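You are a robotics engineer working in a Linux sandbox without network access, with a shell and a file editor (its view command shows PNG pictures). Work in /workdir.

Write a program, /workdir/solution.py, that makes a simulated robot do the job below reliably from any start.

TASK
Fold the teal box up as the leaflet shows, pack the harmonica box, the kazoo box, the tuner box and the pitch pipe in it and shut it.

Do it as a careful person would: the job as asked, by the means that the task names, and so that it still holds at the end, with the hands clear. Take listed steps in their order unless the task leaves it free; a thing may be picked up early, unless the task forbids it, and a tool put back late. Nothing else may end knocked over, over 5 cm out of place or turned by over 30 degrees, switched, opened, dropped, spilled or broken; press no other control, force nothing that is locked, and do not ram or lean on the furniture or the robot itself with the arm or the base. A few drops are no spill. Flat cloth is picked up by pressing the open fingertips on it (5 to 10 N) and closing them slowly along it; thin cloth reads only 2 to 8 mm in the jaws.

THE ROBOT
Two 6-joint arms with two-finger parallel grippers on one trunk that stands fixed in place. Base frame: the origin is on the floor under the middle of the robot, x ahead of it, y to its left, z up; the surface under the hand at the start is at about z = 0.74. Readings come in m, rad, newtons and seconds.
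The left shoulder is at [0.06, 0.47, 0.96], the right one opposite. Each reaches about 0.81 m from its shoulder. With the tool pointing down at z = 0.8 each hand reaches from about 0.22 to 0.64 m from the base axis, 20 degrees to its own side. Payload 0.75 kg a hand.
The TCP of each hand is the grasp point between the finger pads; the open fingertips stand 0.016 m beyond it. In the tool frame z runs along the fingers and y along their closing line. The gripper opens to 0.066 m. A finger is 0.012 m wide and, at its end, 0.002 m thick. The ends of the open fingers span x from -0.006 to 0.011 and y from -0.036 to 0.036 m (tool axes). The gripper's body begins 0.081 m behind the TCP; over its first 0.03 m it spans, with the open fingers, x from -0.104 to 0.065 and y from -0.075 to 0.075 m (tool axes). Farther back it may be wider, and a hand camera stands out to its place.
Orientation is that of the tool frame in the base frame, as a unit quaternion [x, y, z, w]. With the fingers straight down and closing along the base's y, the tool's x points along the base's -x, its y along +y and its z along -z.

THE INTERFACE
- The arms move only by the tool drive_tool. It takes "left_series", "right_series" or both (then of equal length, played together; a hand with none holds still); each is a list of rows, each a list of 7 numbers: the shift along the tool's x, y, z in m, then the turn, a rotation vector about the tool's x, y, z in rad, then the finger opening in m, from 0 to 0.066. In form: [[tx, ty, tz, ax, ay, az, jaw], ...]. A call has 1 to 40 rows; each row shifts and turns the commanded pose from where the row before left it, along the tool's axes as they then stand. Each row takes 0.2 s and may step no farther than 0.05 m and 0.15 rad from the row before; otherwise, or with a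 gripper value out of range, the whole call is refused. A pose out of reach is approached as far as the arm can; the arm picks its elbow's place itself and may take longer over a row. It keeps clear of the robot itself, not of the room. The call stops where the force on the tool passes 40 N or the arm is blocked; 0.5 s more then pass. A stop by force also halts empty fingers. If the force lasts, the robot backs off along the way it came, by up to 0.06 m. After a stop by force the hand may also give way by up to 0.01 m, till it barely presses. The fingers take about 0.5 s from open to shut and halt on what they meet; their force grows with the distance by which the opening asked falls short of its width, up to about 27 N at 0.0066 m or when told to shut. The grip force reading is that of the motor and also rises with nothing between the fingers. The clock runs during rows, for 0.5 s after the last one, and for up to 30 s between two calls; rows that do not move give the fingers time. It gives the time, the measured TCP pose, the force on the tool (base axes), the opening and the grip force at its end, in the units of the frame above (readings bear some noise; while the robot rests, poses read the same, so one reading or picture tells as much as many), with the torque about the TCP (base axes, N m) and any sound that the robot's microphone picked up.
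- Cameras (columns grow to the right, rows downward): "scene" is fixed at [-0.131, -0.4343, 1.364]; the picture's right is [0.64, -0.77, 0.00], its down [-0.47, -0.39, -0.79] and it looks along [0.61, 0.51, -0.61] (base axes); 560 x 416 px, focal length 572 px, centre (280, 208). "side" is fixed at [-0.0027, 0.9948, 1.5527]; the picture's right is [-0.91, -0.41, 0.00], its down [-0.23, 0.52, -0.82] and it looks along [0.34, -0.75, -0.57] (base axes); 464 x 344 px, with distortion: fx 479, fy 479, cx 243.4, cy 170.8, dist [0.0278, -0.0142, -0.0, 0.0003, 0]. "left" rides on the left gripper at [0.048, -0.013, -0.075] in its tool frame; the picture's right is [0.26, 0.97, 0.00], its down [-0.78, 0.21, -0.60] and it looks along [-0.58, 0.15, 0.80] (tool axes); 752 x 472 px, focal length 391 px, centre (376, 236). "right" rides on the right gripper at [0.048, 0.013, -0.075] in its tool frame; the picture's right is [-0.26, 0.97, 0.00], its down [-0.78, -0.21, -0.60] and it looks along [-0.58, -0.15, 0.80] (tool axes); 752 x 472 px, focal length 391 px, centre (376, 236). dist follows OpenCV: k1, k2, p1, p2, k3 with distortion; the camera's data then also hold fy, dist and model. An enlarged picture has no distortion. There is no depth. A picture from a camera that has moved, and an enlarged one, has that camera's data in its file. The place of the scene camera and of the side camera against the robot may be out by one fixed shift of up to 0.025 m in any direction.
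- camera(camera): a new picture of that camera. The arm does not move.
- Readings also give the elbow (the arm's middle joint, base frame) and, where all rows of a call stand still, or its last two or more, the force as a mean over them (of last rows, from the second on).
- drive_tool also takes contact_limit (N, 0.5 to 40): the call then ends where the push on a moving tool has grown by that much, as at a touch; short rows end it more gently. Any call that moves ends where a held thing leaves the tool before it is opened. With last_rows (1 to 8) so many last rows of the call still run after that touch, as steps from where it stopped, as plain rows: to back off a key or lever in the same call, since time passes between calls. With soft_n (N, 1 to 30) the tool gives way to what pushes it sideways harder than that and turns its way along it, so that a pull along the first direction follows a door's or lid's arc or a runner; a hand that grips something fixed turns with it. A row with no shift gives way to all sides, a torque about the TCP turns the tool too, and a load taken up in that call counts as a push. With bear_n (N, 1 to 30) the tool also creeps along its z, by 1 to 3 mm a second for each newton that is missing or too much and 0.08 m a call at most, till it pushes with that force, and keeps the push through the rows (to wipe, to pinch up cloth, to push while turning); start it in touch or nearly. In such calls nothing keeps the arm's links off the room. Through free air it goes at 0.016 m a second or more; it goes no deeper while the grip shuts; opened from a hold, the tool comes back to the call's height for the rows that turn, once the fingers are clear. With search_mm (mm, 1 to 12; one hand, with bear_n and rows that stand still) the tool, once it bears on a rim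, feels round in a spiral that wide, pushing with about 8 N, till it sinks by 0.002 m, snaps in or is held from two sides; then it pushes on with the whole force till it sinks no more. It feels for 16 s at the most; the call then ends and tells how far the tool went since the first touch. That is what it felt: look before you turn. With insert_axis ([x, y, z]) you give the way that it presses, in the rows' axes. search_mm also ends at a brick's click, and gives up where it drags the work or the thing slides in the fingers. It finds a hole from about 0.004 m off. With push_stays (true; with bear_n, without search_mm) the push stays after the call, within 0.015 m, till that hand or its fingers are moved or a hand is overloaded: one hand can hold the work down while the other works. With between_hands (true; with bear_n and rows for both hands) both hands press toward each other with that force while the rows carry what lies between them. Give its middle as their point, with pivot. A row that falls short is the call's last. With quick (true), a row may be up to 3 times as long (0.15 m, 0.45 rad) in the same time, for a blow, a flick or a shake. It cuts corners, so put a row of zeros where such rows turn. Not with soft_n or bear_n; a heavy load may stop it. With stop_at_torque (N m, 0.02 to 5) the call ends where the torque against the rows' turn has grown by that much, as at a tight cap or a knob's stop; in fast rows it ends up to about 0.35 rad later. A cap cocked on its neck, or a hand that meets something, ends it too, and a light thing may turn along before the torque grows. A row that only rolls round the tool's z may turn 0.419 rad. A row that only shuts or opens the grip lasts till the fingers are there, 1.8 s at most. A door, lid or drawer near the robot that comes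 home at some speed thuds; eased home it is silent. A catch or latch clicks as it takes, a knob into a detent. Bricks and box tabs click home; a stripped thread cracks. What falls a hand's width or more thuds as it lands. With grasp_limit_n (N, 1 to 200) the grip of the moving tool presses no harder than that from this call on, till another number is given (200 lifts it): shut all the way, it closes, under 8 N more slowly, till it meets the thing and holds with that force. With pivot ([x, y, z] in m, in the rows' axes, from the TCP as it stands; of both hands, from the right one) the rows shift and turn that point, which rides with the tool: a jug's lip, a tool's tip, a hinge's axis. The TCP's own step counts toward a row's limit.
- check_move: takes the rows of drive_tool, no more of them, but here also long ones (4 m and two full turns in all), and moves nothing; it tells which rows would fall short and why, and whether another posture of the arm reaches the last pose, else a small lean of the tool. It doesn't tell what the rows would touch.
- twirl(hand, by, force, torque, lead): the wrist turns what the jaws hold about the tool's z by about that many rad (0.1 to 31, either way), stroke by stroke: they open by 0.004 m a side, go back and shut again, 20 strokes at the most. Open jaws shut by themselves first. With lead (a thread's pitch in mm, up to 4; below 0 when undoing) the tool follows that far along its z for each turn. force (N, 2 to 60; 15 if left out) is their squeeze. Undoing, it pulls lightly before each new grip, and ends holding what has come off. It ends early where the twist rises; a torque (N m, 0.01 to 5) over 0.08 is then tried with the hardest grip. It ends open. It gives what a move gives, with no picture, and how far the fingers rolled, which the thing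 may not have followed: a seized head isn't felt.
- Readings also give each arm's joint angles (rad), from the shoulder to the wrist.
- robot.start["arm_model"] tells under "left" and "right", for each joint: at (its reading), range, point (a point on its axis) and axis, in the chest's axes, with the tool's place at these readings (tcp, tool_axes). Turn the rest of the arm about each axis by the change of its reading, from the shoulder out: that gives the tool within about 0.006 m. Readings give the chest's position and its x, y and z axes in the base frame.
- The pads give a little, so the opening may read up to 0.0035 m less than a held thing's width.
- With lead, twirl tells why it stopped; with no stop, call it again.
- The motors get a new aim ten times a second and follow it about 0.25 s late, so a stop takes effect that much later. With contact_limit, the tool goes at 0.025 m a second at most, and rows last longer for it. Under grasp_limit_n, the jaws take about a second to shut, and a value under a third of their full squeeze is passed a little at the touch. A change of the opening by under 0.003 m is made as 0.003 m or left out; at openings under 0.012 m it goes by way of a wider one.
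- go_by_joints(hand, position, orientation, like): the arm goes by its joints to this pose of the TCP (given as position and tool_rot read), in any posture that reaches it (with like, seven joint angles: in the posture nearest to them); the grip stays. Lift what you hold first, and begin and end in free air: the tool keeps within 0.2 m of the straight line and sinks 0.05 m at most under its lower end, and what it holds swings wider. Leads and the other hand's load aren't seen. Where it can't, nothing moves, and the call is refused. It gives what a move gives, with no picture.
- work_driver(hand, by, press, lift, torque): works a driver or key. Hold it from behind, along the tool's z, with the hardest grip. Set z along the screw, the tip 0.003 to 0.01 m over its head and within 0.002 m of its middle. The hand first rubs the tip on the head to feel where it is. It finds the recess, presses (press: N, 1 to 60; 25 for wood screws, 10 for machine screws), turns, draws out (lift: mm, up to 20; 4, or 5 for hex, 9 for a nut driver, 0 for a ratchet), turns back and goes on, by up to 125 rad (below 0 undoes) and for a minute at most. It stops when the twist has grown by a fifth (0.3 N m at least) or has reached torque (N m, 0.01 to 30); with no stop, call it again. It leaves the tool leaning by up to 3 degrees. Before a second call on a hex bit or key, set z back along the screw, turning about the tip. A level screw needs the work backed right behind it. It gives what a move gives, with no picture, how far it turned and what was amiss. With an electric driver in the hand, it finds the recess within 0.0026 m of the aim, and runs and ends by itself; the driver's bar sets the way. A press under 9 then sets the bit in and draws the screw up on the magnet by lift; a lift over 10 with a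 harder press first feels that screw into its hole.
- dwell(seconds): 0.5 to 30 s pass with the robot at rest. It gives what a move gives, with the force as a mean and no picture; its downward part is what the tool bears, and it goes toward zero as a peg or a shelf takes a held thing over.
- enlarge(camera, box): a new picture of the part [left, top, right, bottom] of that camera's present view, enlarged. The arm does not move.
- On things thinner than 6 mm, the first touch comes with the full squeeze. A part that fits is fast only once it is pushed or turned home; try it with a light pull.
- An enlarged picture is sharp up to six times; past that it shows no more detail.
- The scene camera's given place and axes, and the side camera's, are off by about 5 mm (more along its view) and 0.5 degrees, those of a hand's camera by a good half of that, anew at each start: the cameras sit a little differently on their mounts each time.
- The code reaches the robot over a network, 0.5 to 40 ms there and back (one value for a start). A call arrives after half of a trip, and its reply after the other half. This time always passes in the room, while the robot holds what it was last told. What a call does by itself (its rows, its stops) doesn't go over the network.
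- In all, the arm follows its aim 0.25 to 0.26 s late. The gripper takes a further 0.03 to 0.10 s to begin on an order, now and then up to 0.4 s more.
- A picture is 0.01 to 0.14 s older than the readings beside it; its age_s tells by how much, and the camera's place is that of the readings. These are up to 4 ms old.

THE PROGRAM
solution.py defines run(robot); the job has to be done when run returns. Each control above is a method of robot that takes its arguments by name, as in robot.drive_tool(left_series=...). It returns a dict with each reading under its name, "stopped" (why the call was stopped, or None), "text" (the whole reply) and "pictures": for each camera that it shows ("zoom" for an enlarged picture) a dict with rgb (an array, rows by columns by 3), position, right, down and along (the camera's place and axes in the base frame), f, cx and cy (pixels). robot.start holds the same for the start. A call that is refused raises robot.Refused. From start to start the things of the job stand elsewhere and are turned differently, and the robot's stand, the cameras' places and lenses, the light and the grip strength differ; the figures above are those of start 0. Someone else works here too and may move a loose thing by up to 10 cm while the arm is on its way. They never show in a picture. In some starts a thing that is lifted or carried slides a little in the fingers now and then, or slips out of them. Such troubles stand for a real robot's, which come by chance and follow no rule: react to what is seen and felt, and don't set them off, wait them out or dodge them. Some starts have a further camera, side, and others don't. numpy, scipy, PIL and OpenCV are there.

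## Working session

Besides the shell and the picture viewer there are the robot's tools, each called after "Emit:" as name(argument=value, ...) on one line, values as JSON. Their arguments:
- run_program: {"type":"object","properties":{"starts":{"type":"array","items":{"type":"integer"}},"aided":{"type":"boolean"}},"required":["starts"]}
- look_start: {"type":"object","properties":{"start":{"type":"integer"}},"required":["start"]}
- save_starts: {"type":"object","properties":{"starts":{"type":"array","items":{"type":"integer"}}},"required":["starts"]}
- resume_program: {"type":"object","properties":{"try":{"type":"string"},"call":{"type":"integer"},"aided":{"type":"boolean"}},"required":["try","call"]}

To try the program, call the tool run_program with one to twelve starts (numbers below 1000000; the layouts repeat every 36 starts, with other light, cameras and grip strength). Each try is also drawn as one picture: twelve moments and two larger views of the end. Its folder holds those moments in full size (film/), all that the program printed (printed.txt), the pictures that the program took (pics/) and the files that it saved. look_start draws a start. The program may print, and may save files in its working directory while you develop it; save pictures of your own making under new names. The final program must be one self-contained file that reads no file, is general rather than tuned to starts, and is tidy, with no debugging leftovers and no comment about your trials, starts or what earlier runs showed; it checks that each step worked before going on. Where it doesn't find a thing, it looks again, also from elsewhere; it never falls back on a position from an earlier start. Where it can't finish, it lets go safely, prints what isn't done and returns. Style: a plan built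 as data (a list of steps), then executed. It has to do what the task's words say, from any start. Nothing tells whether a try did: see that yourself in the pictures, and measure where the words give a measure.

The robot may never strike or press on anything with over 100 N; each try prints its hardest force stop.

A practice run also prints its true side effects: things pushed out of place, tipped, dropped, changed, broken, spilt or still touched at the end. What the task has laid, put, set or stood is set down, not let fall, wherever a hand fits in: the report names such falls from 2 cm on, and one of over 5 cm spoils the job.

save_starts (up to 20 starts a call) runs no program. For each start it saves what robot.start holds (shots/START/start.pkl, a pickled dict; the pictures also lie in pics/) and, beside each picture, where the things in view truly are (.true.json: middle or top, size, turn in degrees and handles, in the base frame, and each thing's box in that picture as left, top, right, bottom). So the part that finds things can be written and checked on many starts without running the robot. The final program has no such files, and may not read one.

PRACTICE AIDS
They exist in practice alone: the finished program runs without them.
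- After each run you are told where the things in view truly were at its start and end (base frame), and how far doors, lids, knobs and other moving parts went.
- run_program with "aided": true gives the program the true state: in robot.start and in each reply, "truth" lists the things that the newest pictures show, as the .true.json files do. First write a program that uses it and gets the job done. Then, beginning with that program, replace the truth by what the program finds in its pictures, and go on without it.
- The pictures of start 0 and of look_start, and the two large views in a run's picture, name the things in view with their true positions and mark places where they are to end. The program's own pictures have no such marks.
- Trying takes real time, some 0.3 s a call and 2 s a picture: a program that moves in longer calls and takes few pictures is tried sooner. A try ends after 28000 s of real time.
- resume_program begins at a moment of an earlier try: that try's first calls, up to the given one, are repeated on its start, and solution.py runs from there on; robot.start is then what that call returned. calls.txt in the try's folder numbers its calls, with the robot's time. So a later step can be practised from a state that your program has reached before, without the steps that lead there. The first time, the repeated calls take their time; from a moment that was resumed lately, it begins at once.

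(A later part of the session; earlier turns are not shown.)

Emit:
run_program(starts=[0], aided=true)

```text
start 0: the program ran to its end; ended at 0 s after 11 calls; force stops 0; side effects: none; picture: runs/002_start0/film.png
truly, at the start (base frame, m): teal box middle [0.39, 0.088, 0.741], turned -11.0 degrees; harmonica box middle [0.386, -0.174, 0.759], turned -87.0 degrees; teal box inside top [0.391, 0.09, 0.743], turned -11.0 degrees; kazoo box middle [0.459, -0.167, 0.759], turned -84.0 degrees; tuner box middle [0.311, -0.18, 0.759], turned -90.0 degrees; pitch pipe middle [0.535, -0.16, 0.757], turned -85.0 degrees; goods board middle [0.426, -0.17, 0.744], turned -85.0 degrees; teal box left side middle [0.272, 0.111, 0.741], turned to 0.0 degrees (shut 90.0, open 0.0); teal box front wall middle [0.371, -0.011, 0.741], turned to -0.0 degrees (shut 90.0, open 0.0); teal box back wall middle [0.409, 0.187, 0.741], turned to -0.0 degrees (shut 90.0, open 0.0); teal box left front ear middle [0.253, 0.01, 0.741], turned to -0.0 degrees (shut 90.0, open 0.0); teal box left back ear middle [0.291, 0.209, 0.741], turned to 0.0 degrees (shut 90.0, open 0.0); teal box wall top middle [0.366, -0.038, 0.741], turned to -0.0 degrees (shut 90.0, open 0.0); teal box inner wall middle [0.361, -0.064, 0.741], turned to 0.0 degrees (shut 90.0, open 0.0); teal box right side middle [0.509, 0.065, 0.741], turned to 0.0 degrees (shut 90.0, open 0.0); teal box right front ear middle [0.489, -0.035, 0.741], turned to -0.0 degrees (shut 90.0, open 0.0)
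truly, at the end (base frame, m): teal box middle [0.39, 0.088, 0.741], turned -11.0 degrees; harmonica box middle [0.386, -0.174, 0.759], turned -87.0 degrees; teal box inside top [0.391, 0.09, 0.743], turned -11.0 degrees; kazoo box middle [0.459, -0.167, 0.759], turned -84.0 degrees; tuner box middle [0.311, -0.18, 0.759], turned -90.0 degrees; pitch pipe middle [0.535, -0.16, 0.757], turned -85.0 degrees; goods board middle [0.426, -0.17, 0.744], turned -85.0 degrees; teal box left side middle [0.272, 0.111, 0.741], turned to 0.0 degrees (shut 90.0, open 0.0); teal box front wall middle [0.371, -0.011, 0.741], turned to -0.0 degrees (shut 90.0, open 0.0); teal box back wall middle [0.409, 0.187, 0.741], turned to -0.0 degrees (shut 90.0, open 0.0); teal box left front ear middle [0.253, 0.01, 0.741], turned to -0.0 degrees (shut 90.0, open 0.0); teal box left back ear middle [0.291, 0.209, 0.741], turned to 0.0 degrees (shut 90.0, open 0.0); teal box wall top middle [0.366, -0.038, 0.741], turned to -0.0 degrees (shut 90.0, open 0.0); teal box inner wall middle [0.361, -0.064, 0.741], turned to 0.0 degrees (shut 90.0, open 0.0); teal box right side middle [0.509, 0.065, 0.741], turned to 0.0 degrees (shut 90.0, open 0.0); teal box right front ear middle [0.489, -0.035, 0.741], turned to -0.0 degrees (shut 90.0, open 0.0)
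truly, parts that move: teal box left side turns from 90 (shut) to 0 (open) degrees: 0 at the start, 0 to 0 on the way, 0 at the end; teal box front wall turns from 90 (shut) to 0 (open) degrees: -0 at the start, -0 to -0 on the way, -0 at the end; teal box back wall turns from 90 (shut) to 0 (open) degrees: -0 at the start, -0 to -0 on the way, -0 at the end; teal box left front ear turns from 90 (shut) to 0 (open) degrees: -0 at the start, -0 to -0 on the way, -0 at the end; teal box left back ear turns from 90 (shut) to 0 (open) degrees: 0 at the start, 0 to 0 on the way, 0 at the end; teal box wall top turns from 90 (shut) to 0 (open) degrees: -0 at the start, -0 to -0 on the way, -0 at the end; teal box inner wall turns from 90 (shut) to 0 (open) degrees: 0 at the start, 0 to 0 on the way, 0 at the end; teal box right side turns from 90 (shut) to 0 (open) degrees: 0 at the start, 0 to 0 on the way, 0 at the end
'moves': 'turns', 'axis': [0.19, 0.98, 0.0], 'pivot': [0.296, 0.106, 0.741], 'now': 0.0, 'shut_open': [90.0, 0.0]}
{'name': 'teal box front wall', 'centre': [0.371, -0.011, 0.741], 'moves': 'turns', 'axis': [-0.98, 0.19, 0.0], 'pivot': [0.376, 0.013, 0.741], 'now': -0.0, 'shut_open': [90.0, 0.0]}
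{'name': 'teal box back wall', 'centre': [0.409, 0.187, 0.741], 'moves': 'turns', 'axis': [0.98, -0.19, 0.0], 'pivot': [0.405, 0.163, 0.741], 'now': -0.0, 'shut_open': [90.0, 0.0]}
{'name': 'teal box left front ear', 'centre': [0.253, 0.01, 0.741], 'handles': [[0.258, -0.014, 0.741]], 'moves': 'turns', 'axis': [-0.98, 0.19, 0.0], 'pivot': [0.257, 0.039, 0.741], 'now': -0.0, 'shut_open': [90.0, 0.0]}
{'name': 'teal box left back ear', 'centre': [0.291, 0.209, 0.741], 'handles': [[0.304, 0.228, 0.741]], 'moves': 'turns', 'axis': [0.98, -0.19, 0.0], 'pivot': [0.285, 0.183, 0.741], 'now': 0.0, 'shut_open': [90.0, 0.0]}
{'name': 'teal box wall top', 'centre': [0.366, -0.038, 0.741], 'moves': 'turns', 'axis': [-0.98, 0.19, 0.0], 'pivot': [0.367, -0.034, 0.741], 'now': -0.0, 'shut_open': [90.0, 0.0]}
{'name': 'teal box inner wall', 'centre': [0.361, -0.064, 0.741], 'handles': [[0.358, -0.079, 0.741]], 'moves': 'turns', 'axis': [-0.98, 0.19, 0.0], 'pivot': [0.365, -0.041, 0.741], 'now': 0.0, 'shut_open': [90.0, 0.0]}
{'name': 'teal box right side', 'centre': [0.509, 0.065, 0.741], 'moves': 'turns', 'axis': [-0.19, -0.98, 0.0], 'pivot': [0.485, 0.07, 0.741], 'now': 0.0, 'shut_open': [90.0, 0.0]}
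{'name': 'teal box right front ear', 'centre': [0.489, -0.035, 0.741], 'handles': [[0.481, -0.057, 0.741]], 'moves': 'turns', 'axis': [-0.98, 0.19, 0.0], 'pivot': [0.495, -0.007, 0.741], 'now': -0.0, 'shut_open': [90.0, 0.0]}
4.62 times; it has an f, cx and cy of its own {'zoom': (416, 560, 3)}
4.62 times; it has an f, cx and cy of its own {'zoom': (416, 560, 3)}
4.62 times; it has an f, cx and cy of its own {'zoom': (416, 560, 3)}
4.62 times; it has an f, cx and cy of its own {'zoom': (416, 560, 3)}
4.62 times; it has an f, cx and cy of its own {'zoom': (416, 560, 3)}
4.62 times; it has an f, cx and cy of its own {'zoom': (416, 560, 3)}
4.62 times; it has an f, cx and cy of its own {'zoom': (416, 560, 3)}
3.96 times; it has an f, cx and cy of its own {'zoom': (416, 560, 3)}
3.62 times; it has an f, cx and cy of its own {'zoom': (416, 560, 3)}
3.47 times; it has an f, cx and cy of its own {'zoom': (416, 560, 3)}
3.96 times; it has an f, cx and cy of its own {'zoom': (416, 560, 3)}
```

```bash
cd /workdir; ls -R runs | head -70; cat > mont.py <<'EOF'
import sys
from PIL import Image, ImageDraw
def mont(files,out,cols=3,scale=1.0,label=True):
    ims=[Image.open(f).convert('RGB') for f in files]
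    if scale!=1: ims=[i.resize((int(i.size[0]*scale),int(i.size[1]*scale)),Image.LANCZOS) for i in ims]
    W=max(i.size[0] for i in ims);H=max(i.size[1] for i in ims)
    M=Image.new('RGB',(W*cols,H*((len(ims)+cols-1)//cols)))
    for k,i in enumerate(ims):
        if label: ImageDraw.Draw(i).text((3,3),'/'.join(files[k].split('/')[-3:]),fill=(255,255,0))
        M.paste(i,((k%cols)*W,(k//cols)*H))
    M.save(out)
if __name__=='__main__':
    mont(sys.argv[4:],sys.argv[1],int(sys.argv[2]),float(sys.argv[3]))
EOF
python3 mont.py tmp/m.png 3 1 runs/002_start0/pics/*zoom*.png
```

```text
runs:
002_start0

runs/002_start0:
calls.txt
film
film.png
pics
printed.txt
solution.py

runs/002_start0/film:
00_0s.png
01_0s.png
02_0s.png
03_0s.png
04_0s.png
05_0s.png
06_0s.png
07_0s.png
08_0s.png
09_0s.png
10_0s.png
11_0s.png

runs/002_start0/pics:
000_left.json
000_left.png
000_right.json
000_right.png
000_scene.json
000_scene.png
000_side.json
000_side.png
001_zoom.json
001_zoom.png
002_zoom.json
002_zoom.png
003_zoom.json
003_zoom.png
004_zoom.json
004_zoom.png
005_zoom.json
005_zoom.png
006_zoom.json
006_zoom.png
007_zoom.json
007_zoom.png
008_zoom.json
008_zoom.png
009_zoom.json
009_zoom.png
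010_zoom.json
010_zoom.png
011_zoom.json
011_zoom.png
```

View /workdir/tmp/m.png

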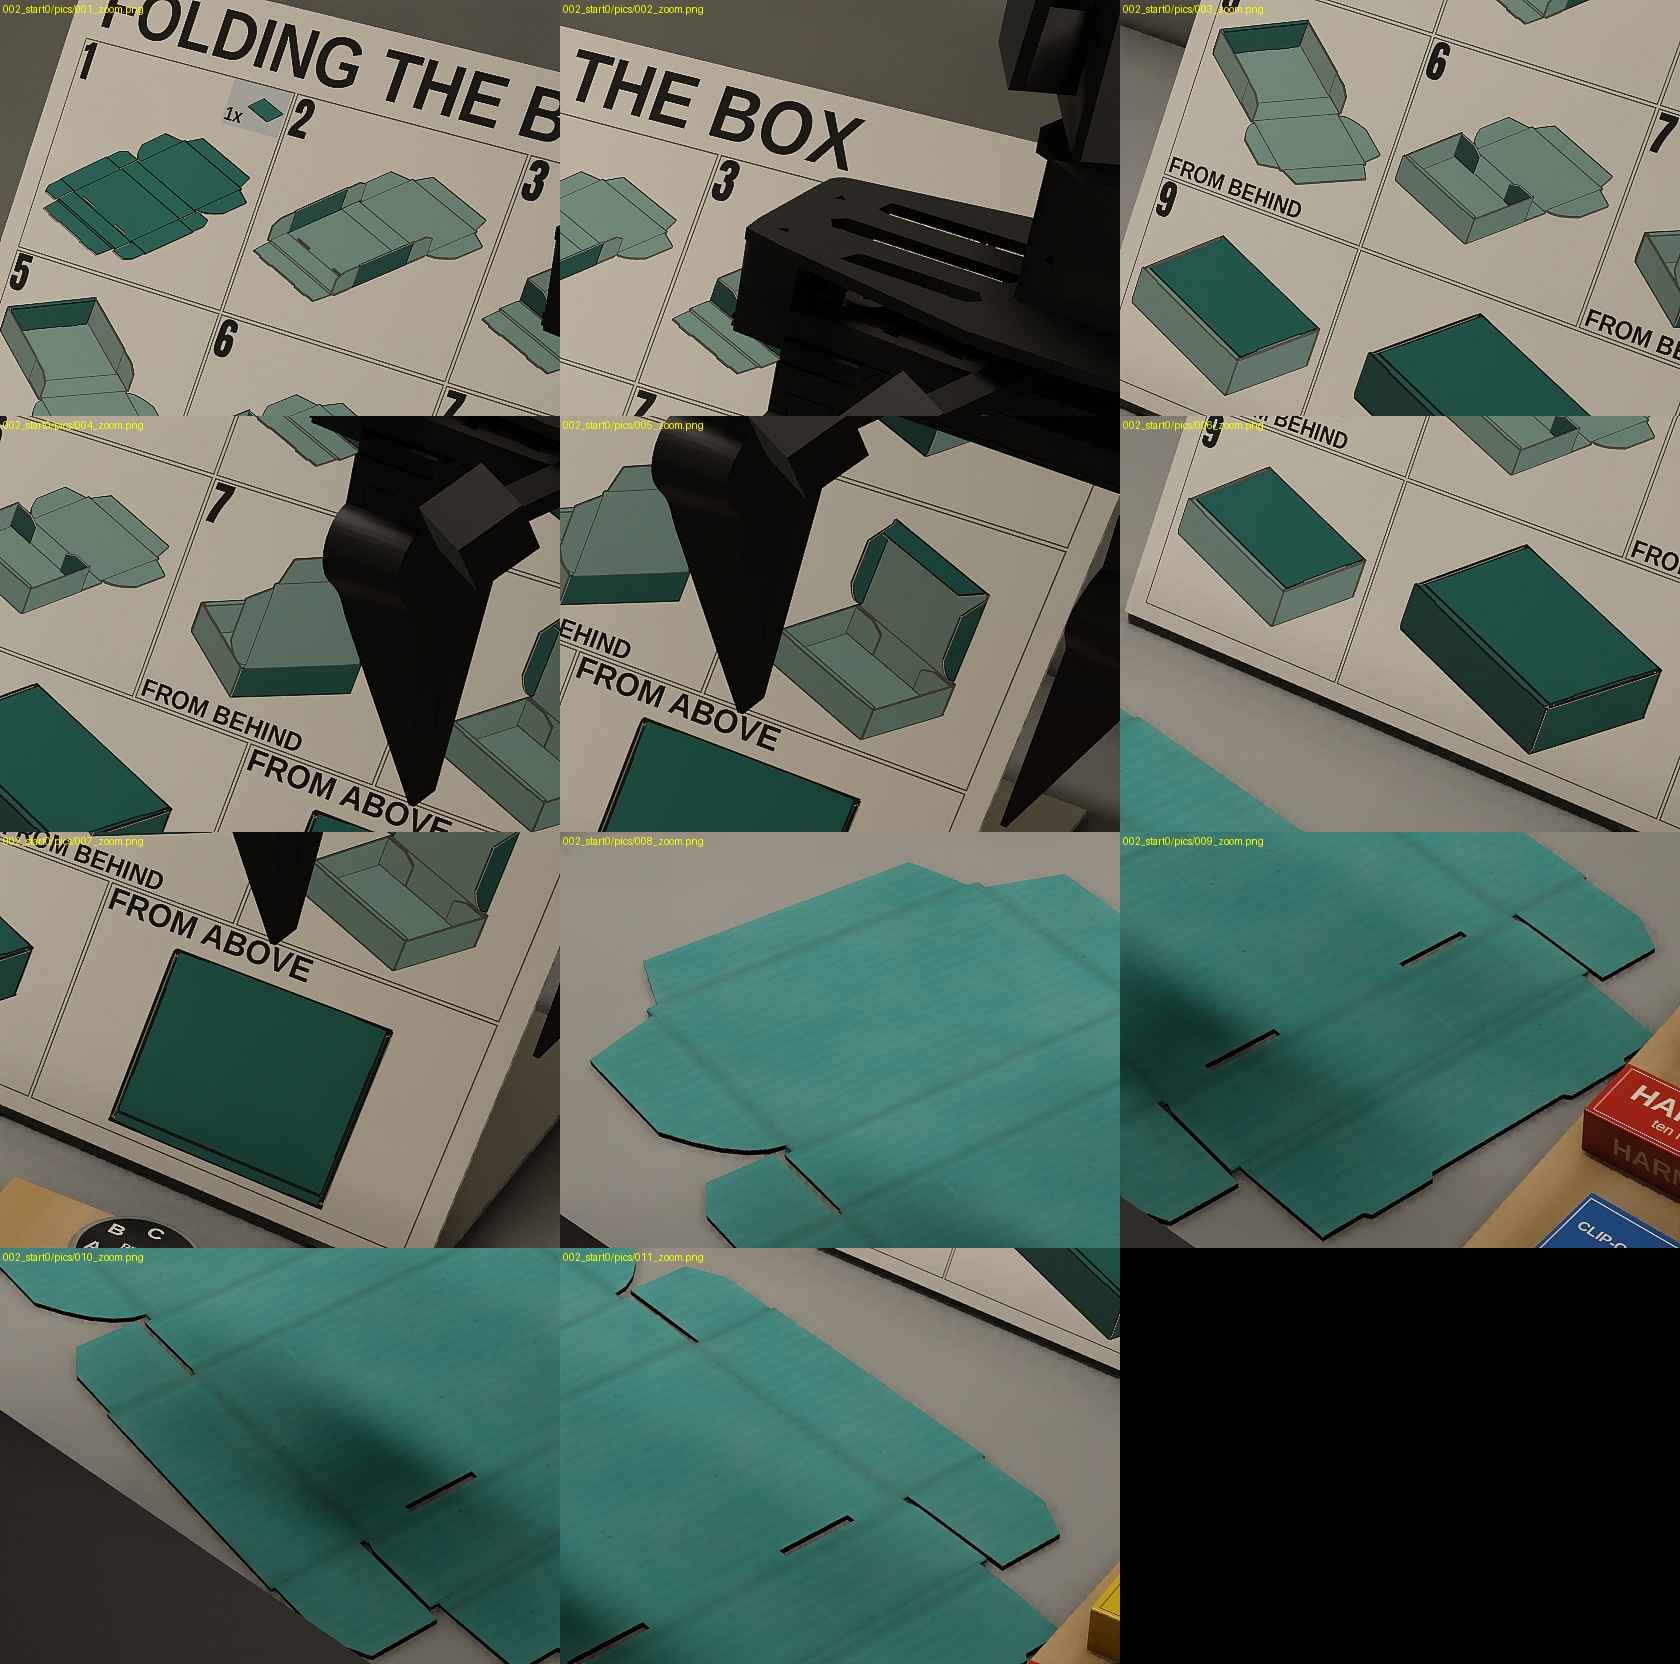

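```bash
cd /workdir; cat > rect.py <<'EOF'
import json,glob,numpy as np,cv2,pickle
def proj(c,P):
    d=P-np.array(c['position']); z=d@np.array(c['along'])
    return np.stack([c['cx']+c['f']*(d@np.array(c['right']))/z, c['cy']+c['f']*(d@np.array(c['down']))/z],-1)
# box-frame coordinates of all hinges averaged over starts
acc={}
for s in range(20):
    T={}
    for f in glob.glob(f'shots/{s}/pics/*.true.json'):
        for t in json.load(open(f))['things']: T[t['name']]=t
    b=T['teal box']; a=np.radians(b['yaw'])
    # refine yaw
    R=np.array([[np.cos(a),np.sin(a)],[-np.sin(a),np.cos(a)]])
    for n,t in T.items():
        if 'pivot' in t:
            acc.setdefault(n,[]).append(np.r_[R@(np.array(t['pivot'][:2])-b['centre'][:2]),R@(np.array(t['centre'][:2])-b['centre'][:2]), R@np.array(t['axis'][:2])])
for n,v in acc.items(): print(n,len(v),np.round(np.mean(v,0),4))
s=0;b=[0.39,0.088];a=np.radians(-11)
X,Y=np.meshgrid(np.arange(-0.16,0.16,0.00033333),np.arange(0.33,-0.2,-0.00033333))
P=np.stack([b[0]+X*np.cos(a)-Y*np.sin(a),b[1]+X*np.sin(a)+Y*np.cos(a),0*X+0.743],-1)
out=np.zeros(X.shape+(3,),np.uint8)
for f in ['000_scene','008_zoom','009_zoom','010_zoom','011_zoom']:
    c=json.load(open(f'runs/002_start0/pics/{f}.json')); im=cv2.imread(f'runs/002_start0/pics/{f}.png')
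    uv=proj(c,P).astype(np.float32)-0.5
    w=cv2.remap(im,uv[...,0],uv[...,1],cv2.INTER_CUBIC)
    m=(uv[...,0]>1)&(uv[...,0]<558)&(uv[...,1]>1)&(uv[...,1]<414)
    out[m]=w[m]
for x in np.arange(-0.15,0.16,0.05):
    u=int((x+0.16)*3000); cv2.line(out,(u,0),(u,1600),(0,0,255),1); cv2.putText(out,f'{x:.2f}',(u,15),0,0.5,(255,255,255))
for y in np.arange(-0.15,0.33,0.05):
    v=int((0.33-y)*3000); cv2.line(out,(0,v),(1000,v),(0,0,255),1); cv2.putText(out,f'{y:.2f}',(0,v),0,0.5,(255,255,255))
cv2.imwrite('tmp/m.png',out)
EOF
python3 rect.py
```

```text
teal box left side 20 [-9.640e-02 -1.000e-04 -1.206e-01 -1.000e-04 -1.000e-04  9.997e-01]
teal box front wall 20 [ 1.000e-04 -7.660e-02  1.000e-04 -1.009e-01 -9.997e-01 -1.000e-04]
teal box back wall 20 [-0.000e+00  7.660e-02 -0.000e+00  1.007e-01  9.997e-01  1.000e-04]
teal box left front ear 19 [-1.213e-01 -7.340e-02 -1.204e-01 -1.024e-01 -9.996e-01  3.000e-04]
teal box left back ear 18 [-1.212e-01  7.300e-02 -1.204e-01  1.001e-01  9.997e-01 -3.000e-04]
teal box wall top 20 [ 1.000e-04 -1.246e-01  1.000e-04 -1.284e-01 -9.997e-01 -1.000e-04]
teal box inner wall 19 [ 0.000e+00 -1.315e-01  0.000e+00 -1.551e-01 -9.996e-01  3.000e-04]
teal box right side 16 [ 9.670e-02 -0.000e+00  1.207e-01  0.000e+00 -2.000e-04 -9.997e-01]
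teal box right front ear 14 [ 1.213e-01 -7.320e-02  1.206e-01 -1.024e-01 -1.000e+00  7.000e-04]
teal box left lid wing 7 [-0.0924  0.1961 -0.1107  0.1991 -0.002   0.9995]
teal box lid 4 [-3.000e-04  1.245e-01 -3.000e-04  1.961e-01  9.984e-01  2.400e-03]
teal box right back ear 2 [0.121  0.0736 0.1201 0.1005 0.9997 0.0031]
teal box right lid wing 1 [ 0.0906  0.1976  0.1085  0.1999  0.0075 -1.    ]
```

View /workdir/tmp/m.png

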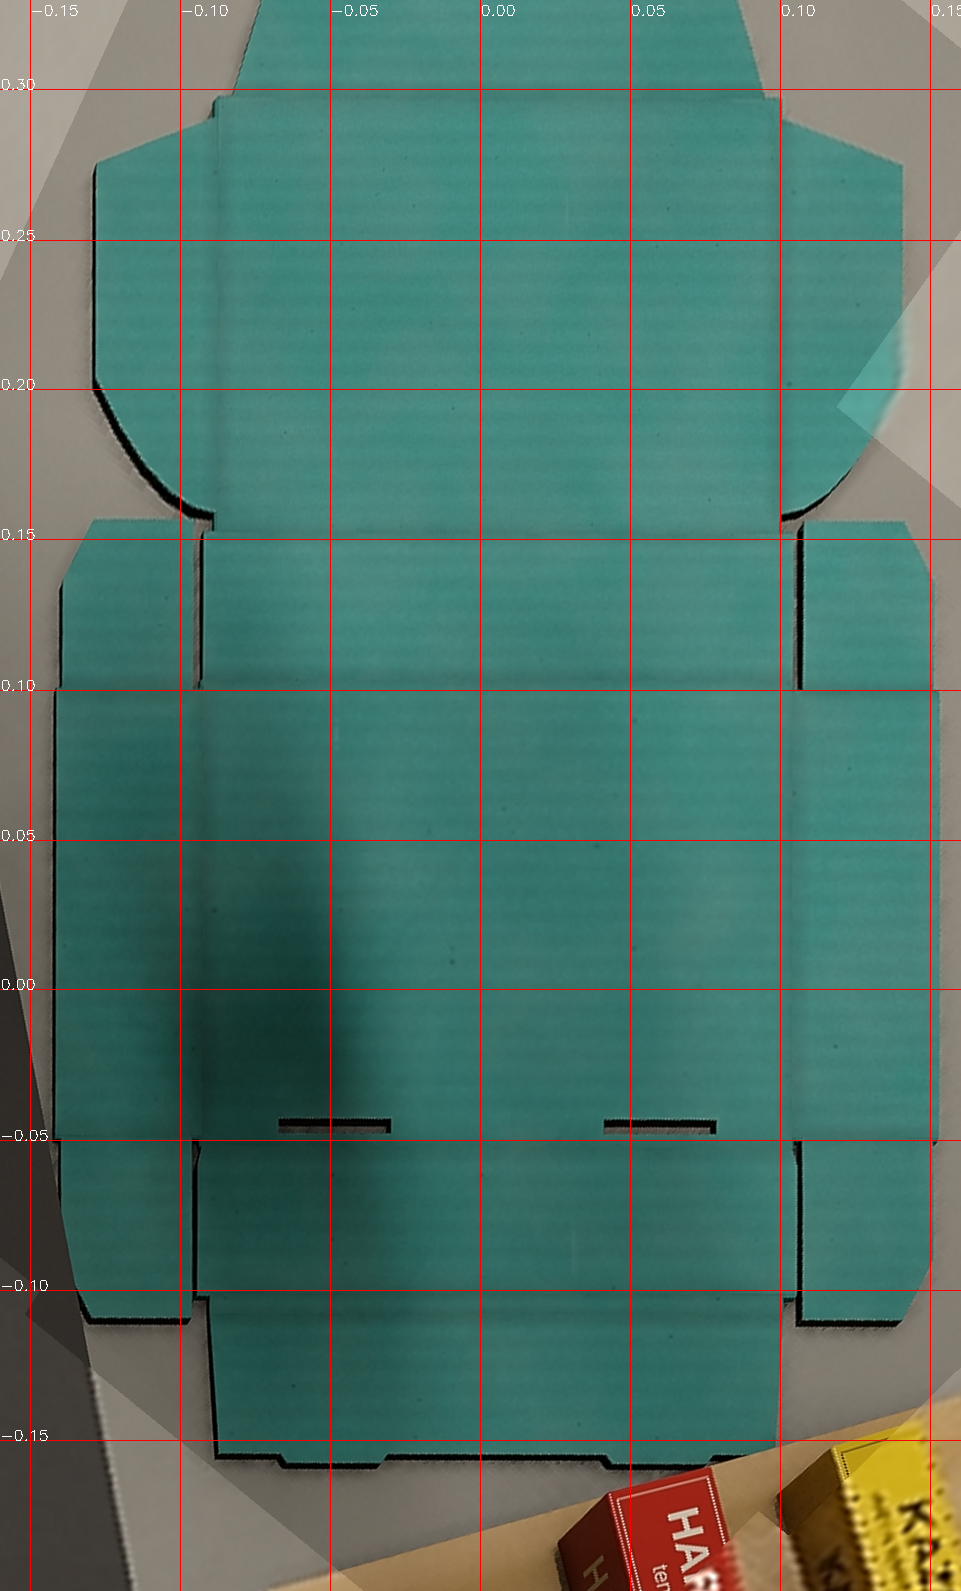

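```bash
cd /workdir; cat > solution.py <<'EOF'
import numpy as np, time
from scipy.spatial.transform import Rotation as Rot
def show(r,tag):
    print(tag,'t=%.2f'%r['clock'],'stop',r['stopped'],list(r['pictures']), 'truth' in r and len(r['truth']))
    for h in ('left','right'):
        print('  ',h,r[h+'_position'],r[h+'_tool_rot'],r[h+'_ft_force'],r[h+'_finger_gap'])
def run(robot):
    r=robot.start; show(r,'start')
    r=robot.drive_tool(left_series=[[0,0,0.02,0,0,0,0.066]]*5); show(r,'down .1'); print(r['text']); print(r.keys())
    r=robot.drive_tool(left_series=[[0,0,0,0,0,0,0.066]]*2); show(r,'still')
    r=robot.drive_tool(left_series=[[0,0,0,0,0,0,0.066]]*2); show(r,'still')
    r=robot.drive_tool(left_series=[[0,0,0.002,0,0,0,0.066]]*1); show(r,'down 2mm')
    r=robot.drive_tool(left_series=[[0,0,0.002,0,0,0,0.066]]*1); show(r,'down 2mm')
    r=robot.drive_tool(left_series=[[0,0,-0.002,0,0,0,0.066]]*1); show(r,'up 2mm')
    r=robot.drive_tool(left_series=[[0,0,-0.002,0,0,0,0.066]]*1); show(r,'up 2mm')
    r=robot.drive_tool(left_series=[[0,0,-0.02,0,0,0,0.066]]*5); show(r,'up .1')
    r=robot.drive_tool(left_series=[[0,0,0.04,0,0,0,0.0]]*6); show(r,'down .24')
    r=robot.drive_tool(left_series=[[0,0,0.005,0,0,0,0.0]]*14,contact_limit=5); show(r,'touch'); print(r['text'])
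    r=robot.drive_tool(left_series=[[0,0,0,0,0,0,0.0]]*3); show(r,'still')
    r=robot.drive_tool(left_series=[[0,0,0.005,0,0,0,0.0]]*1); show(r,'press5')
    r=robot.drive_tool(left_series=[[0,0,0.005,0,0,0,0.0]]*1); show(r,'press5')
    r=robot.camera(camera='scene'); print(r.keys(),r['text'])
    r=robot.enlarge(camera='scene',box=[130,60,330,280])
    r=robot.camera(camera='left')
    r=robot.dwell(seconds=1); show(r,'dwell')
    r=robot.drive_tool(left_series=[[0,0,-0.02,0,0,0,0.0]]*3); show(r,'up')
    r=robot.check_move(left_series=[[0,0,0.5,0,0,0,0.0]]); print(r)
EOF
```

```text
(no output)
```

Emit:
run_program(starts=[0], aided=true)

```text
start 0: the program ran to its end; ended at 17 s after 19 calls; force stops 0; side effects: none; picture: runs/003_start0/film.png
truly, at the start (base frame, m): teal box middle [0.39, 0.088, 0.741], turned -11.0 degrees; harmonica box middle [0.386, -0.174, 0.759], turned -87.0 degrees; teal box inside top [0.391, 0.09, 0.743], turned -11.0 degrees; kazoo box middle [0.459, -0.167, 0.759], turned -84.0 degrees; tuner box middle [0.311, -0.18, 0.759], turned -90.0 degrees; pitch pipe middle [0.535, -0.16, 0.757], turned -85.0 degrees; goods board middle [0.426, -0.17, 0.744], turned -85.0 degrees; teal box left side middle [0.272, 0.111, 0.741], turned to 0.0 degrees (shut 90.0, open 0.0); teal box front wall middle [0.371, -0.011, 0.741], turned to -0.0 degrees (shut 90.0, open 0.0); teal box back wall middle [0.409, 0.187, 0.741], turned to -0.0 degrees (shut 90.0, open 0.0); teal box left front ear middle [0.253, 0.01, 0.741], turned to -0.0 degrees (shut 90.0, open 0.0); teal box left back ear middle [0.291, 0.209, 0.741], turned to 0.0 degrees (shut 90.0, open 0.0); teal box wall top middle [0.366, -0.038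, 0.741], turned to -0.0 degrees (shut 90.0, open 0.0); teal box inner wall middle [0.361, -0.064, 0.741], turned to 0.0 degrees (shut 90.0, open 0.0); teal box right side middle [0.509, 0.065, 0.741], turned to 0.0 degrees (shut 90.0, open 0.0); teal box right front ear middle [0.489, -0.035, 0.741], turned to -0.0 degrees (shut 90.0, open 0.0)
truly, at the end (base frame, m): teal box middle [0.39, 0.088, 0.741], turned -11.0 degrees; harmonica box middle [0.386, -0.174, 0.759], turned -87.0 degrees; teal box inside top [0.391, 0.09, 0.743], turned -11.0 degrees; kazoo box middle [0.459, -0.167, 0.759], turned -84.0 degrees; tuner box middle [0.311, -0.18, 0.759], turned -90.0 degrees; pitch pipe middle [0.536, -0.161, 0.757], turned -85.0 degrees; teal box left side middle [0.272, 0.111, 0.742], turned to 0.0 degrees (shut 90.0, open 0.0); teal box back wall middle [0.409, 0.187, 0.742], turned to 0.0 degrees (shut 90.0, open 0.0); teal box front wall middle [0.371, -0.011, 0.742], turned to 0.0 degrees (shut 90.0, open 0.0); teal box left back ear middle [0.291, 0.209, 0.742], turned to 0.0 degrees (shut 90.0, open 0.0); teal box left front ear middle [0.253, 0.01, 0.742], turned to 0.0 degrees (shut 90.0, open 0.0); teal box wall top middle [0.366, -0.038, 0.742], turned to -0.0 degrees (shut 90.0, open 0.0); teal box inner wall middle [0.361, -0.064, 0.742], turned to -0.0 degrees (shut 90.0, open 0.0); teal box right side middle [0.509, 0.065, 0.742], turned to 0.0 degrees (shut 90.0, open 0.0); teal box right back ear middle [0.528, 0.164, 0.742], turned to 0.0 degrees (shut 90.0, open 0.0); teal box right front ear middle [0.489, -0.035, 0.742], turned to -0.0 degrees (shut 90.0, open 0.0)
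truly, parts that move: teal box left side turns from 90 (shut) to 0 (open) degrees: 0 at the start, 0 to 0 on the way, 0 at the end; teal box front wall turns from 90 (shut) to 0 (open) degrees: -0 at the start, -0 to -0 on the way, 0 at the end; teal box back wall turns from 90 (shut) to 0 (open) degrees: -0 at the start, -0 to -0 on the way, 0 at the end; teal box left front ear turns from 90 (shut) to 0 (open) degrees: -0 at the start, -0 to -0 on the way, 0 at the end; teal box left back ear turns from 90 (shut) to 0 (open) degrees: 0 at the start, 0 to 0 on the way, 0 at the end; teal box wall top turns from 90 (shut) to 0 (open) degrees: -0 at the start, -0 to -0 on the way, -0 at the end; teal box inner wall turns from 90 (shut) to 0 (open) degrees: 0 at the start, 0 to 0 on the way, -0 at the end; teal box right side turns from 90 (shut) to 0 (open) degrees: 0 at the start, 0 to 0 on the way, 0 at the end
ze': [0.166, 0.116], 'yaw': -11.0}, {'name': 'kazoo box', 'centre': [0.459, -0.167, 0.759], 'size': [0.1, 0.03, 0.022], 'yaw': -84.0, 'tilt': 0, 'foot_top_z': [0.748, 0.77]}, {'name': 'tuner box', 'centre': [0.311, -0.18, 0.759], 'size': [0.062, 0.044, 0.022], 'yaw': -90.0, 'tilt': 0, 'foot_top_z': [0.748, 0.77]}, {'name': 'pitch pipe', 'centre': [0.536, -0.161, 0.757], 'size': [0.048, 0.048, 0.019], 'yaw': -85.0, 'tilt': 0, 'foot_top_z': [0.748, 0.767]}, {'name': 'teal box left side', 'centre': [0.272, 0.111, 0.742], 'moves': 'turns', 'axis': [0.19, 0.98, 0.0], 'pivot': [0.296, 0.106, 0.741], 'now': 0.0, 'shut_open': [90.0, 0.0]}, {'name': 'teal box back wall', 'centre': [0.409, 0.187, 0.742], 'moves': 'turns', 'axis': [0.98, -0.19, 0.0], 'pivot': [0.405, 0.163, 0.741], 'now': 0.0, 'shut_open': [90.0, 0.0]}, {'name': 'teal box front wall', 'centre': [0.371, -0.011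, 0.742], 'moves': 'turns', 'axis': [-0.98, 0.19, 0.0], 'pivot': [0.376, 0.013, 0.741], 'now': 0.0, 'shut_open': [90.0, 0.0]}, {'name': 'teal box left back ear', 'centre': [0.291, 0.209, 0.742], 'handles': [[0.304, 0.228, 0.742]], 'moves': 'turns', 'axis': [0.98, -0.19, 0.0], 'pivot': [0.285, 0.183, 0.742], 'now': 0.0, 'shut_open': [90.0, 0.0]}, {'name': 'teal box left front ear', 'centre': [0.253, 0.01, 0.742], 'handles': [[0.258, -0.014, 0.742]], 'moves': 'turns', 'axis': [-0.98, 0.19, 0.0], 'pivot': [0.257, 0.039, 0.742], 'now': 0.0, 'shut_open': [90.0, 0.0]}, {'name': 'teal box wall top', 'centre': [0.366, -0.038, 0.742], 'moves': 'turns', 'axis': [-0.98, 0.19, 0.0], 'pivot': [0.367, -0.034, 0.742], 'now': -0.0, 'shut_open': [90.0, 0.0]}, {'name': 'teal box inner wall', 'centre': [0.361, -0.064, 0.742], 'handles': [[0.358, -0.079, 0.742]], 'moves': 'turns', 'axis': [-0.98, 0.19, 0.0], 'pivot': [0.366, -0.041, 0.742], 'now': -0.0, 'shut_open': [90.0, 0.0]}, {'name': 'teal box right side', 'centre': [0.509, 0.065, 0.742], 'moves': 'turns', 'axis': [-0.19, -0.98, 0.0], 'pivot': [0.485, 0.07, 0.741], 'now': 0.0, 'shut_open': [90.0, 0.0]}, {'name': 'teal box right back ear', 'centre': [0.528, 0.164, 0.742], 'handles': [[0.527, 0.185, 0.742]], 'moves': 'turns', 'axis': [0.98, -0.19, 0.0], 'pivot': [0.523, 0.137, 0.742], 'now': 0.0, 'shut_open': [90.0, 0.0]}, {'name': 'teal box right front ear', 'centre': [0.489, -0.035, 0.742], 'handles': [[0.481, -0.057, 0.742]], 'moves': 'turns', 'axis': [-0.98, 0.19, 0.0], 'pivot': [0.496, -0.007, 0.742], 'now': -0.0, 'shut_open': [90.0, 0.0]}], 'pictures': {}}
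```

```bash
cd /workdir; d=$(ls -d runs/* | tail -1); cat $d/printed.txt | cut -c1-420; cat $d/calls.txt | cut -c1-150 | head -8; ls $d/pics
```

```text
start t=0.00 stop None ['scene', 'right', 'left', 'side'] 16
   left [0.3394, 0.096, 1.0313] [0.003, 1.0, 0.007, -0.005] [0.4, 0.4, -0.3] 0.066
   right [0.3998, -0.2798, 1.0176] [-0.001, 1.0, -0.003, -0.006] [0.0, 0.0, 0.6] 0.066
down .1 t=1.60 stop None [] 16
   left [0.3388, 0.0969, 0.9386] [0.003, 1.0, 0.002, -0.002] [1.0, -1.9, 5.1] 0.066
   right [0.3997, -0.2795, 1.0175] [-0.001, 1.0, -0.003, -0.007] [2.1, 0.4, 0.8] 0.066
clock: 1.6
left_position: [0.3388, 0.0969, 0.9386]
left_tool_rot: [0.003, 1.0, 0.002, -0.002]
left_ft_force: [1.0, -1.9, 5.1]
left_ft_torque: [0.2, 0.18, -0.01]
left_finger_gap: 0.066
left_grip_force: 0.1
left_joint angles: [0.929, 0.415, 0.0, 1.398, 0.0, 1.333, 0.923]
left_elbow: [0.1651, 0.3289, 1.2102]
right_position: [0.3997, -0.2795, 1.0175]
right_tool_rot: [-0.001, 1.0, -0.003, -0.007]
right_ft_force: [2.1, 0.4, 0.8]
right_ft_torque: [-0.09, -0.05, 0.03]
right_finger_gap: 0.066
right_grip_force: 0.0
right_joint angles: [0.51, 0.119, 0.0, 1.566, 0.002, 1.473, 0.506]
right_elbow: [0.1421, -0.4241, 1.2511]
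left joints allow a turn about the tool's z of: [3.84, -2.094]
chest position: [-0.0, -0.0002, 0.96]
chest axes: [[1.0, 0.0, 0.0], [0.0, 1.0, 0.0], [0.0, 0.0, 1.0]]
dict_keys(['stopped', 'text', 'clock', 'left_position', 'left_tool_rot', 'left_ft_force', 'left_ft_torque', 'left_finger_gap', 'left_grip_force', 'left_joint angles', 'left_elbow', 'right_position', 'right_tool_rot', 'right_ft_force', 'right_ft_torque', 'right_finger_gap', 'right_grip_force', 'right_joint angles', 'right_elbow', "left joints allow a turn about the tool's z of", 'chest position', 'chest axes', 'truth'
still t=2.50 stop None [] 16
   left [0.3389, 0.097, 0.938] [0.003, 1.0, 0.002, -0.002] [0.9, -1.0, 5.0] 0.066
   right [0.3997, -0.2795, 1.0175] [-0.001, 1.0, -0.003, -0.007] [1.3, 1.3, 0.8] 0.066
still t=3.50 stop None [] 16
   left [0.3389, 0.0971, 0.9377] [0.003, 1.0, 0.003, -0.002] [0.1, -1.7, 5.4] 0.066
   right [0.3996, -0.2795, 1.0174] [-0.001, 1.0, -0.003, -0.007] [1.7, 0.7, 1.1] 0.066
down 2mm t=4.20 stop None [] 16
   left [0.339, 0.0971, 0.9363] [0.003, 1.0, 0.002, -0.001] [1.1, -1.7, 5.8] 0.066
   right [0.3996, -0.2795, 1.0174] [-0.001, 1.0, -0.003, -0.007] [0.5, 0.7, 0.3] 0.066
down 2mm t=4.90 stop None [] 16
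   left [0.3394, 0.0966, 0.9335] [0.003, 1.0, 0.003, -0.002] [-0.1, -0.9, 4.7] 0.066
   right [0.3996, -0.2795, 1.0174] [-0.001, 1.0, -0.003, -0.007] [1.0, 1.5, 0.8] 0.066
up 2mm t=5.60 stop None [] 16
   left [0.3393, 0.0967, 0.9333] [0.003, 1.0, 0.003, -0.002] [-0.2, 0.7, 2.6] 0.066
   right [0.3996, -0.2795, 1.0174] [-0.001, 1.0, -0.003, -0.007] [1.6, 0.9, 0.7] 0.066
up 2mm t=6.40 stop None [] 16
   left [0.3387, 0.0974, 0.9334] [0.002, 1.0, 0.004, -0.004] [-3.4, 3.4, -1.4] 0.066
   right [0.3996, -0.2795, 1.0174] [-0.001, 1.0, -0.003, -0.007] [1.3, 0.2, 0.7] 0.066
up .1 t=7.90 stop None [] 16
   left [0.3397, 0.0966, 1.0224] [0.002, 1.0, 0.015, -0.011] [-0.9, 3.2, -7.2] 0.066
   right [0.3995, -0.2796, 1.0173] [-0.001, 1.0, -0.003, -0.007] [1.2, 0.9, 1.0] 0.066
down .24 t=9.60 stop None [] 16
   left [0.3408, 0.0933, 0.7979] [0.003, 1.0, 0.002, -0.001] [1.6, -2.2, 3.9] 0.0
   right [0.3995, -0.2796, 1.0173] [-0.001, 1.0, -0.003, -0.007] [1.5, 0.8, 1.3] 0.066
touch t=12.10 stop stopped in row 10 (left hand): the force on the tool changed by as much as was asked; the commanded pose now lies on the row's line, as far along as the tool got [] 16
   left [0.3391, 0.0957, 0.7601] [0.003, 1.0, 0.001, -0.001] [-1.4, 2.0, -0.3] 0.0
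   right [0.3995, -0.2796, 1.0172] [-0.001, 1.0, -0.003, -0.007] [1.4, 1.5, 0.7] 0.066
clock: 12.1
left_position: [0.3391, 0.0957, 0.7601]
left_tool_rot: [0.003, 1.0, 0.001, -0.001]
left_ft_force: [-1.4, 2.0, -0.3]
left_ft_torque: [-0.25, -0.17, 0.0]
left_finger_gap: 0.0
left_grip_force: 21.1
left_joint angles: [0.93, 0.695, 0.0, 1.574, 0.0, 0.876, 0.925]
left_elbow: [0.202, 0.2789, 1.152]
right_position: [0.3995, -0.2796, 1.0172]
right_tool_rot: [-0.001, 1.0, -0.003, -0.007]
right_ft_force: [1.4, 1.5, 0.7]
right_ft_torque: [-0.08, -0.02, 0.02]
right_finger_gap: 0.066
right_grip_force: 0.1
right_joint angles: [0.51, 0.117, 0.0, 1.567, 0.003, 1.473, 0.506]
right_elbow: [0.1421, -0.4241, 1.2511]
left joints allow a turn about the tool's z of: [3.84, -2.094]
chest position: [-0.0, -0.0002, 0.96]
chest axes: [[1.0, 0.0, 0.0], [0.0, 1.0, 0.0], [0.0, 0.0, 1.0]]
stopped in row 10 (left hand): the force on the tool changed by as much as was asked; the commanded pose now lies on the row's line, as far along as the tool got
still t=13.20 stop None [] 16
   left [0.3389, 0.0959, 0.7602] [0.003, 1.0, 0.002, -0.001] [-1.5, 1.0, 0.4] 0.0
   right [0.3995, -0.2796, 1.0172] [-0.001, 1.0, -0.003, -0.007] [-0.5, 2.0, 0.4] 0.066
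press5 t=14.00 stop None [] 16
   left [0.339, 0.0957, 0.7601] [0.003, 1.0, 0.002, -0.001] [-4.9, 6.8, 6.6] 0.0
   right [0.3994, -0.2796, 1.0172] [-0.001, 1.0, -0.003, -0.007] [1.4, 0.8, -0.3] 0.066
press5 t=14.70 stop None [] 16
   left [0.3392, 0.0956, 0.76] [0.003, 1.0, 0.002, -0.001] [-7.8, 11.3, 15.6] 0.0
   right [0.3994, -0.2796, 1.0172] [-0.001, 1.0, -0.003, -0.007] [1.5, 1.1, -0.2] 0.066
dict_keys(['stopped', 'text', 'taken', 'truth', 'pictures']) taken
dwell t=16.30 stop None [] 16
   left [0.3393, 0.0954, 0.76] [0.003, 1.0, 0.001, 0.0] [-7.5, 9.5, 14.6] 0.0
   right [0.3994, -0.2796, 1.0172] [-0.001, 1.0, -0.003, -0.007] [1.5, 0.5, 0.0] 0.066
up t=17.40 stop None [] 16
   left [0.337, 0.0994, 0.8014] [0.003, 1.0, 0.012, -0.009] [0.6, -0.5, -8.2] 0.0
   right [0.3994, -0.2796, 1.0172] [-0.001, 1.0, -0.003, -0.007] [0.1, 0.2, 0.1] 0.066
{'stopped': None, 'text': 'left hand would fall short: row 1 (row 1: joint 2 at its end (1 is at the shoulder); short by 0.245 m and 0.0 rad; no clear posture reaches the last pose from here)', 'left hand would fall short': 'row 1 (row 1: joint 2 at its end (1 is at the shoulder); short by 0.245 m and 0.0 rad; no clear posture reaches the last pose from here)', 'truth': [{'name': 'teal box', 'centre': [0.39, 0.088, 0
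1 1.6 s drive_tool
2 2.5 s drive_tool
3 3.5 s drive_tool
4 4.2 s drive_tool
5 4.9 s drive_tool
6 5.6 s drive_tool
7 6.4 s drive_tool
8 7.9 s drive_tool
000_left.json
000_left.png
000_right.json
000_right.png
000_scene.json
000_scene.png
000_side.json
000_side.png
016_scene.json
016_scene.png
017_zoom.json
017_zoom.png
018_left.json
018_left.png
```

```bash
cd /workdir; d=$(ls -d runs/* | tail -1); python3 mont.py tmp/m.png 2 1 $d/pics/017_zoom.png $d/pics/018_left.png; cat $d/pics/018_left.json; python3 -c "
from PIL import Image; print(Image.open('$d/film.png').size, Image.open('$d/film/05'+'_'+'$(ls $d/film | grep ^05 | cut -d_ -f2)').size)"
```

```text
{"position": [0.2913, 0.0824, 0.8348], "right": [-0.2508, 0.968, 0.0023], "down": [0.778, 0.2001, 0.5954], "along": [0.576, 0.1511, -0.8034], "f": 390.7, "cx": 376.0, "cy": 236.0, "age_s": 0.037}(1280, 1000) (640, 400)
```

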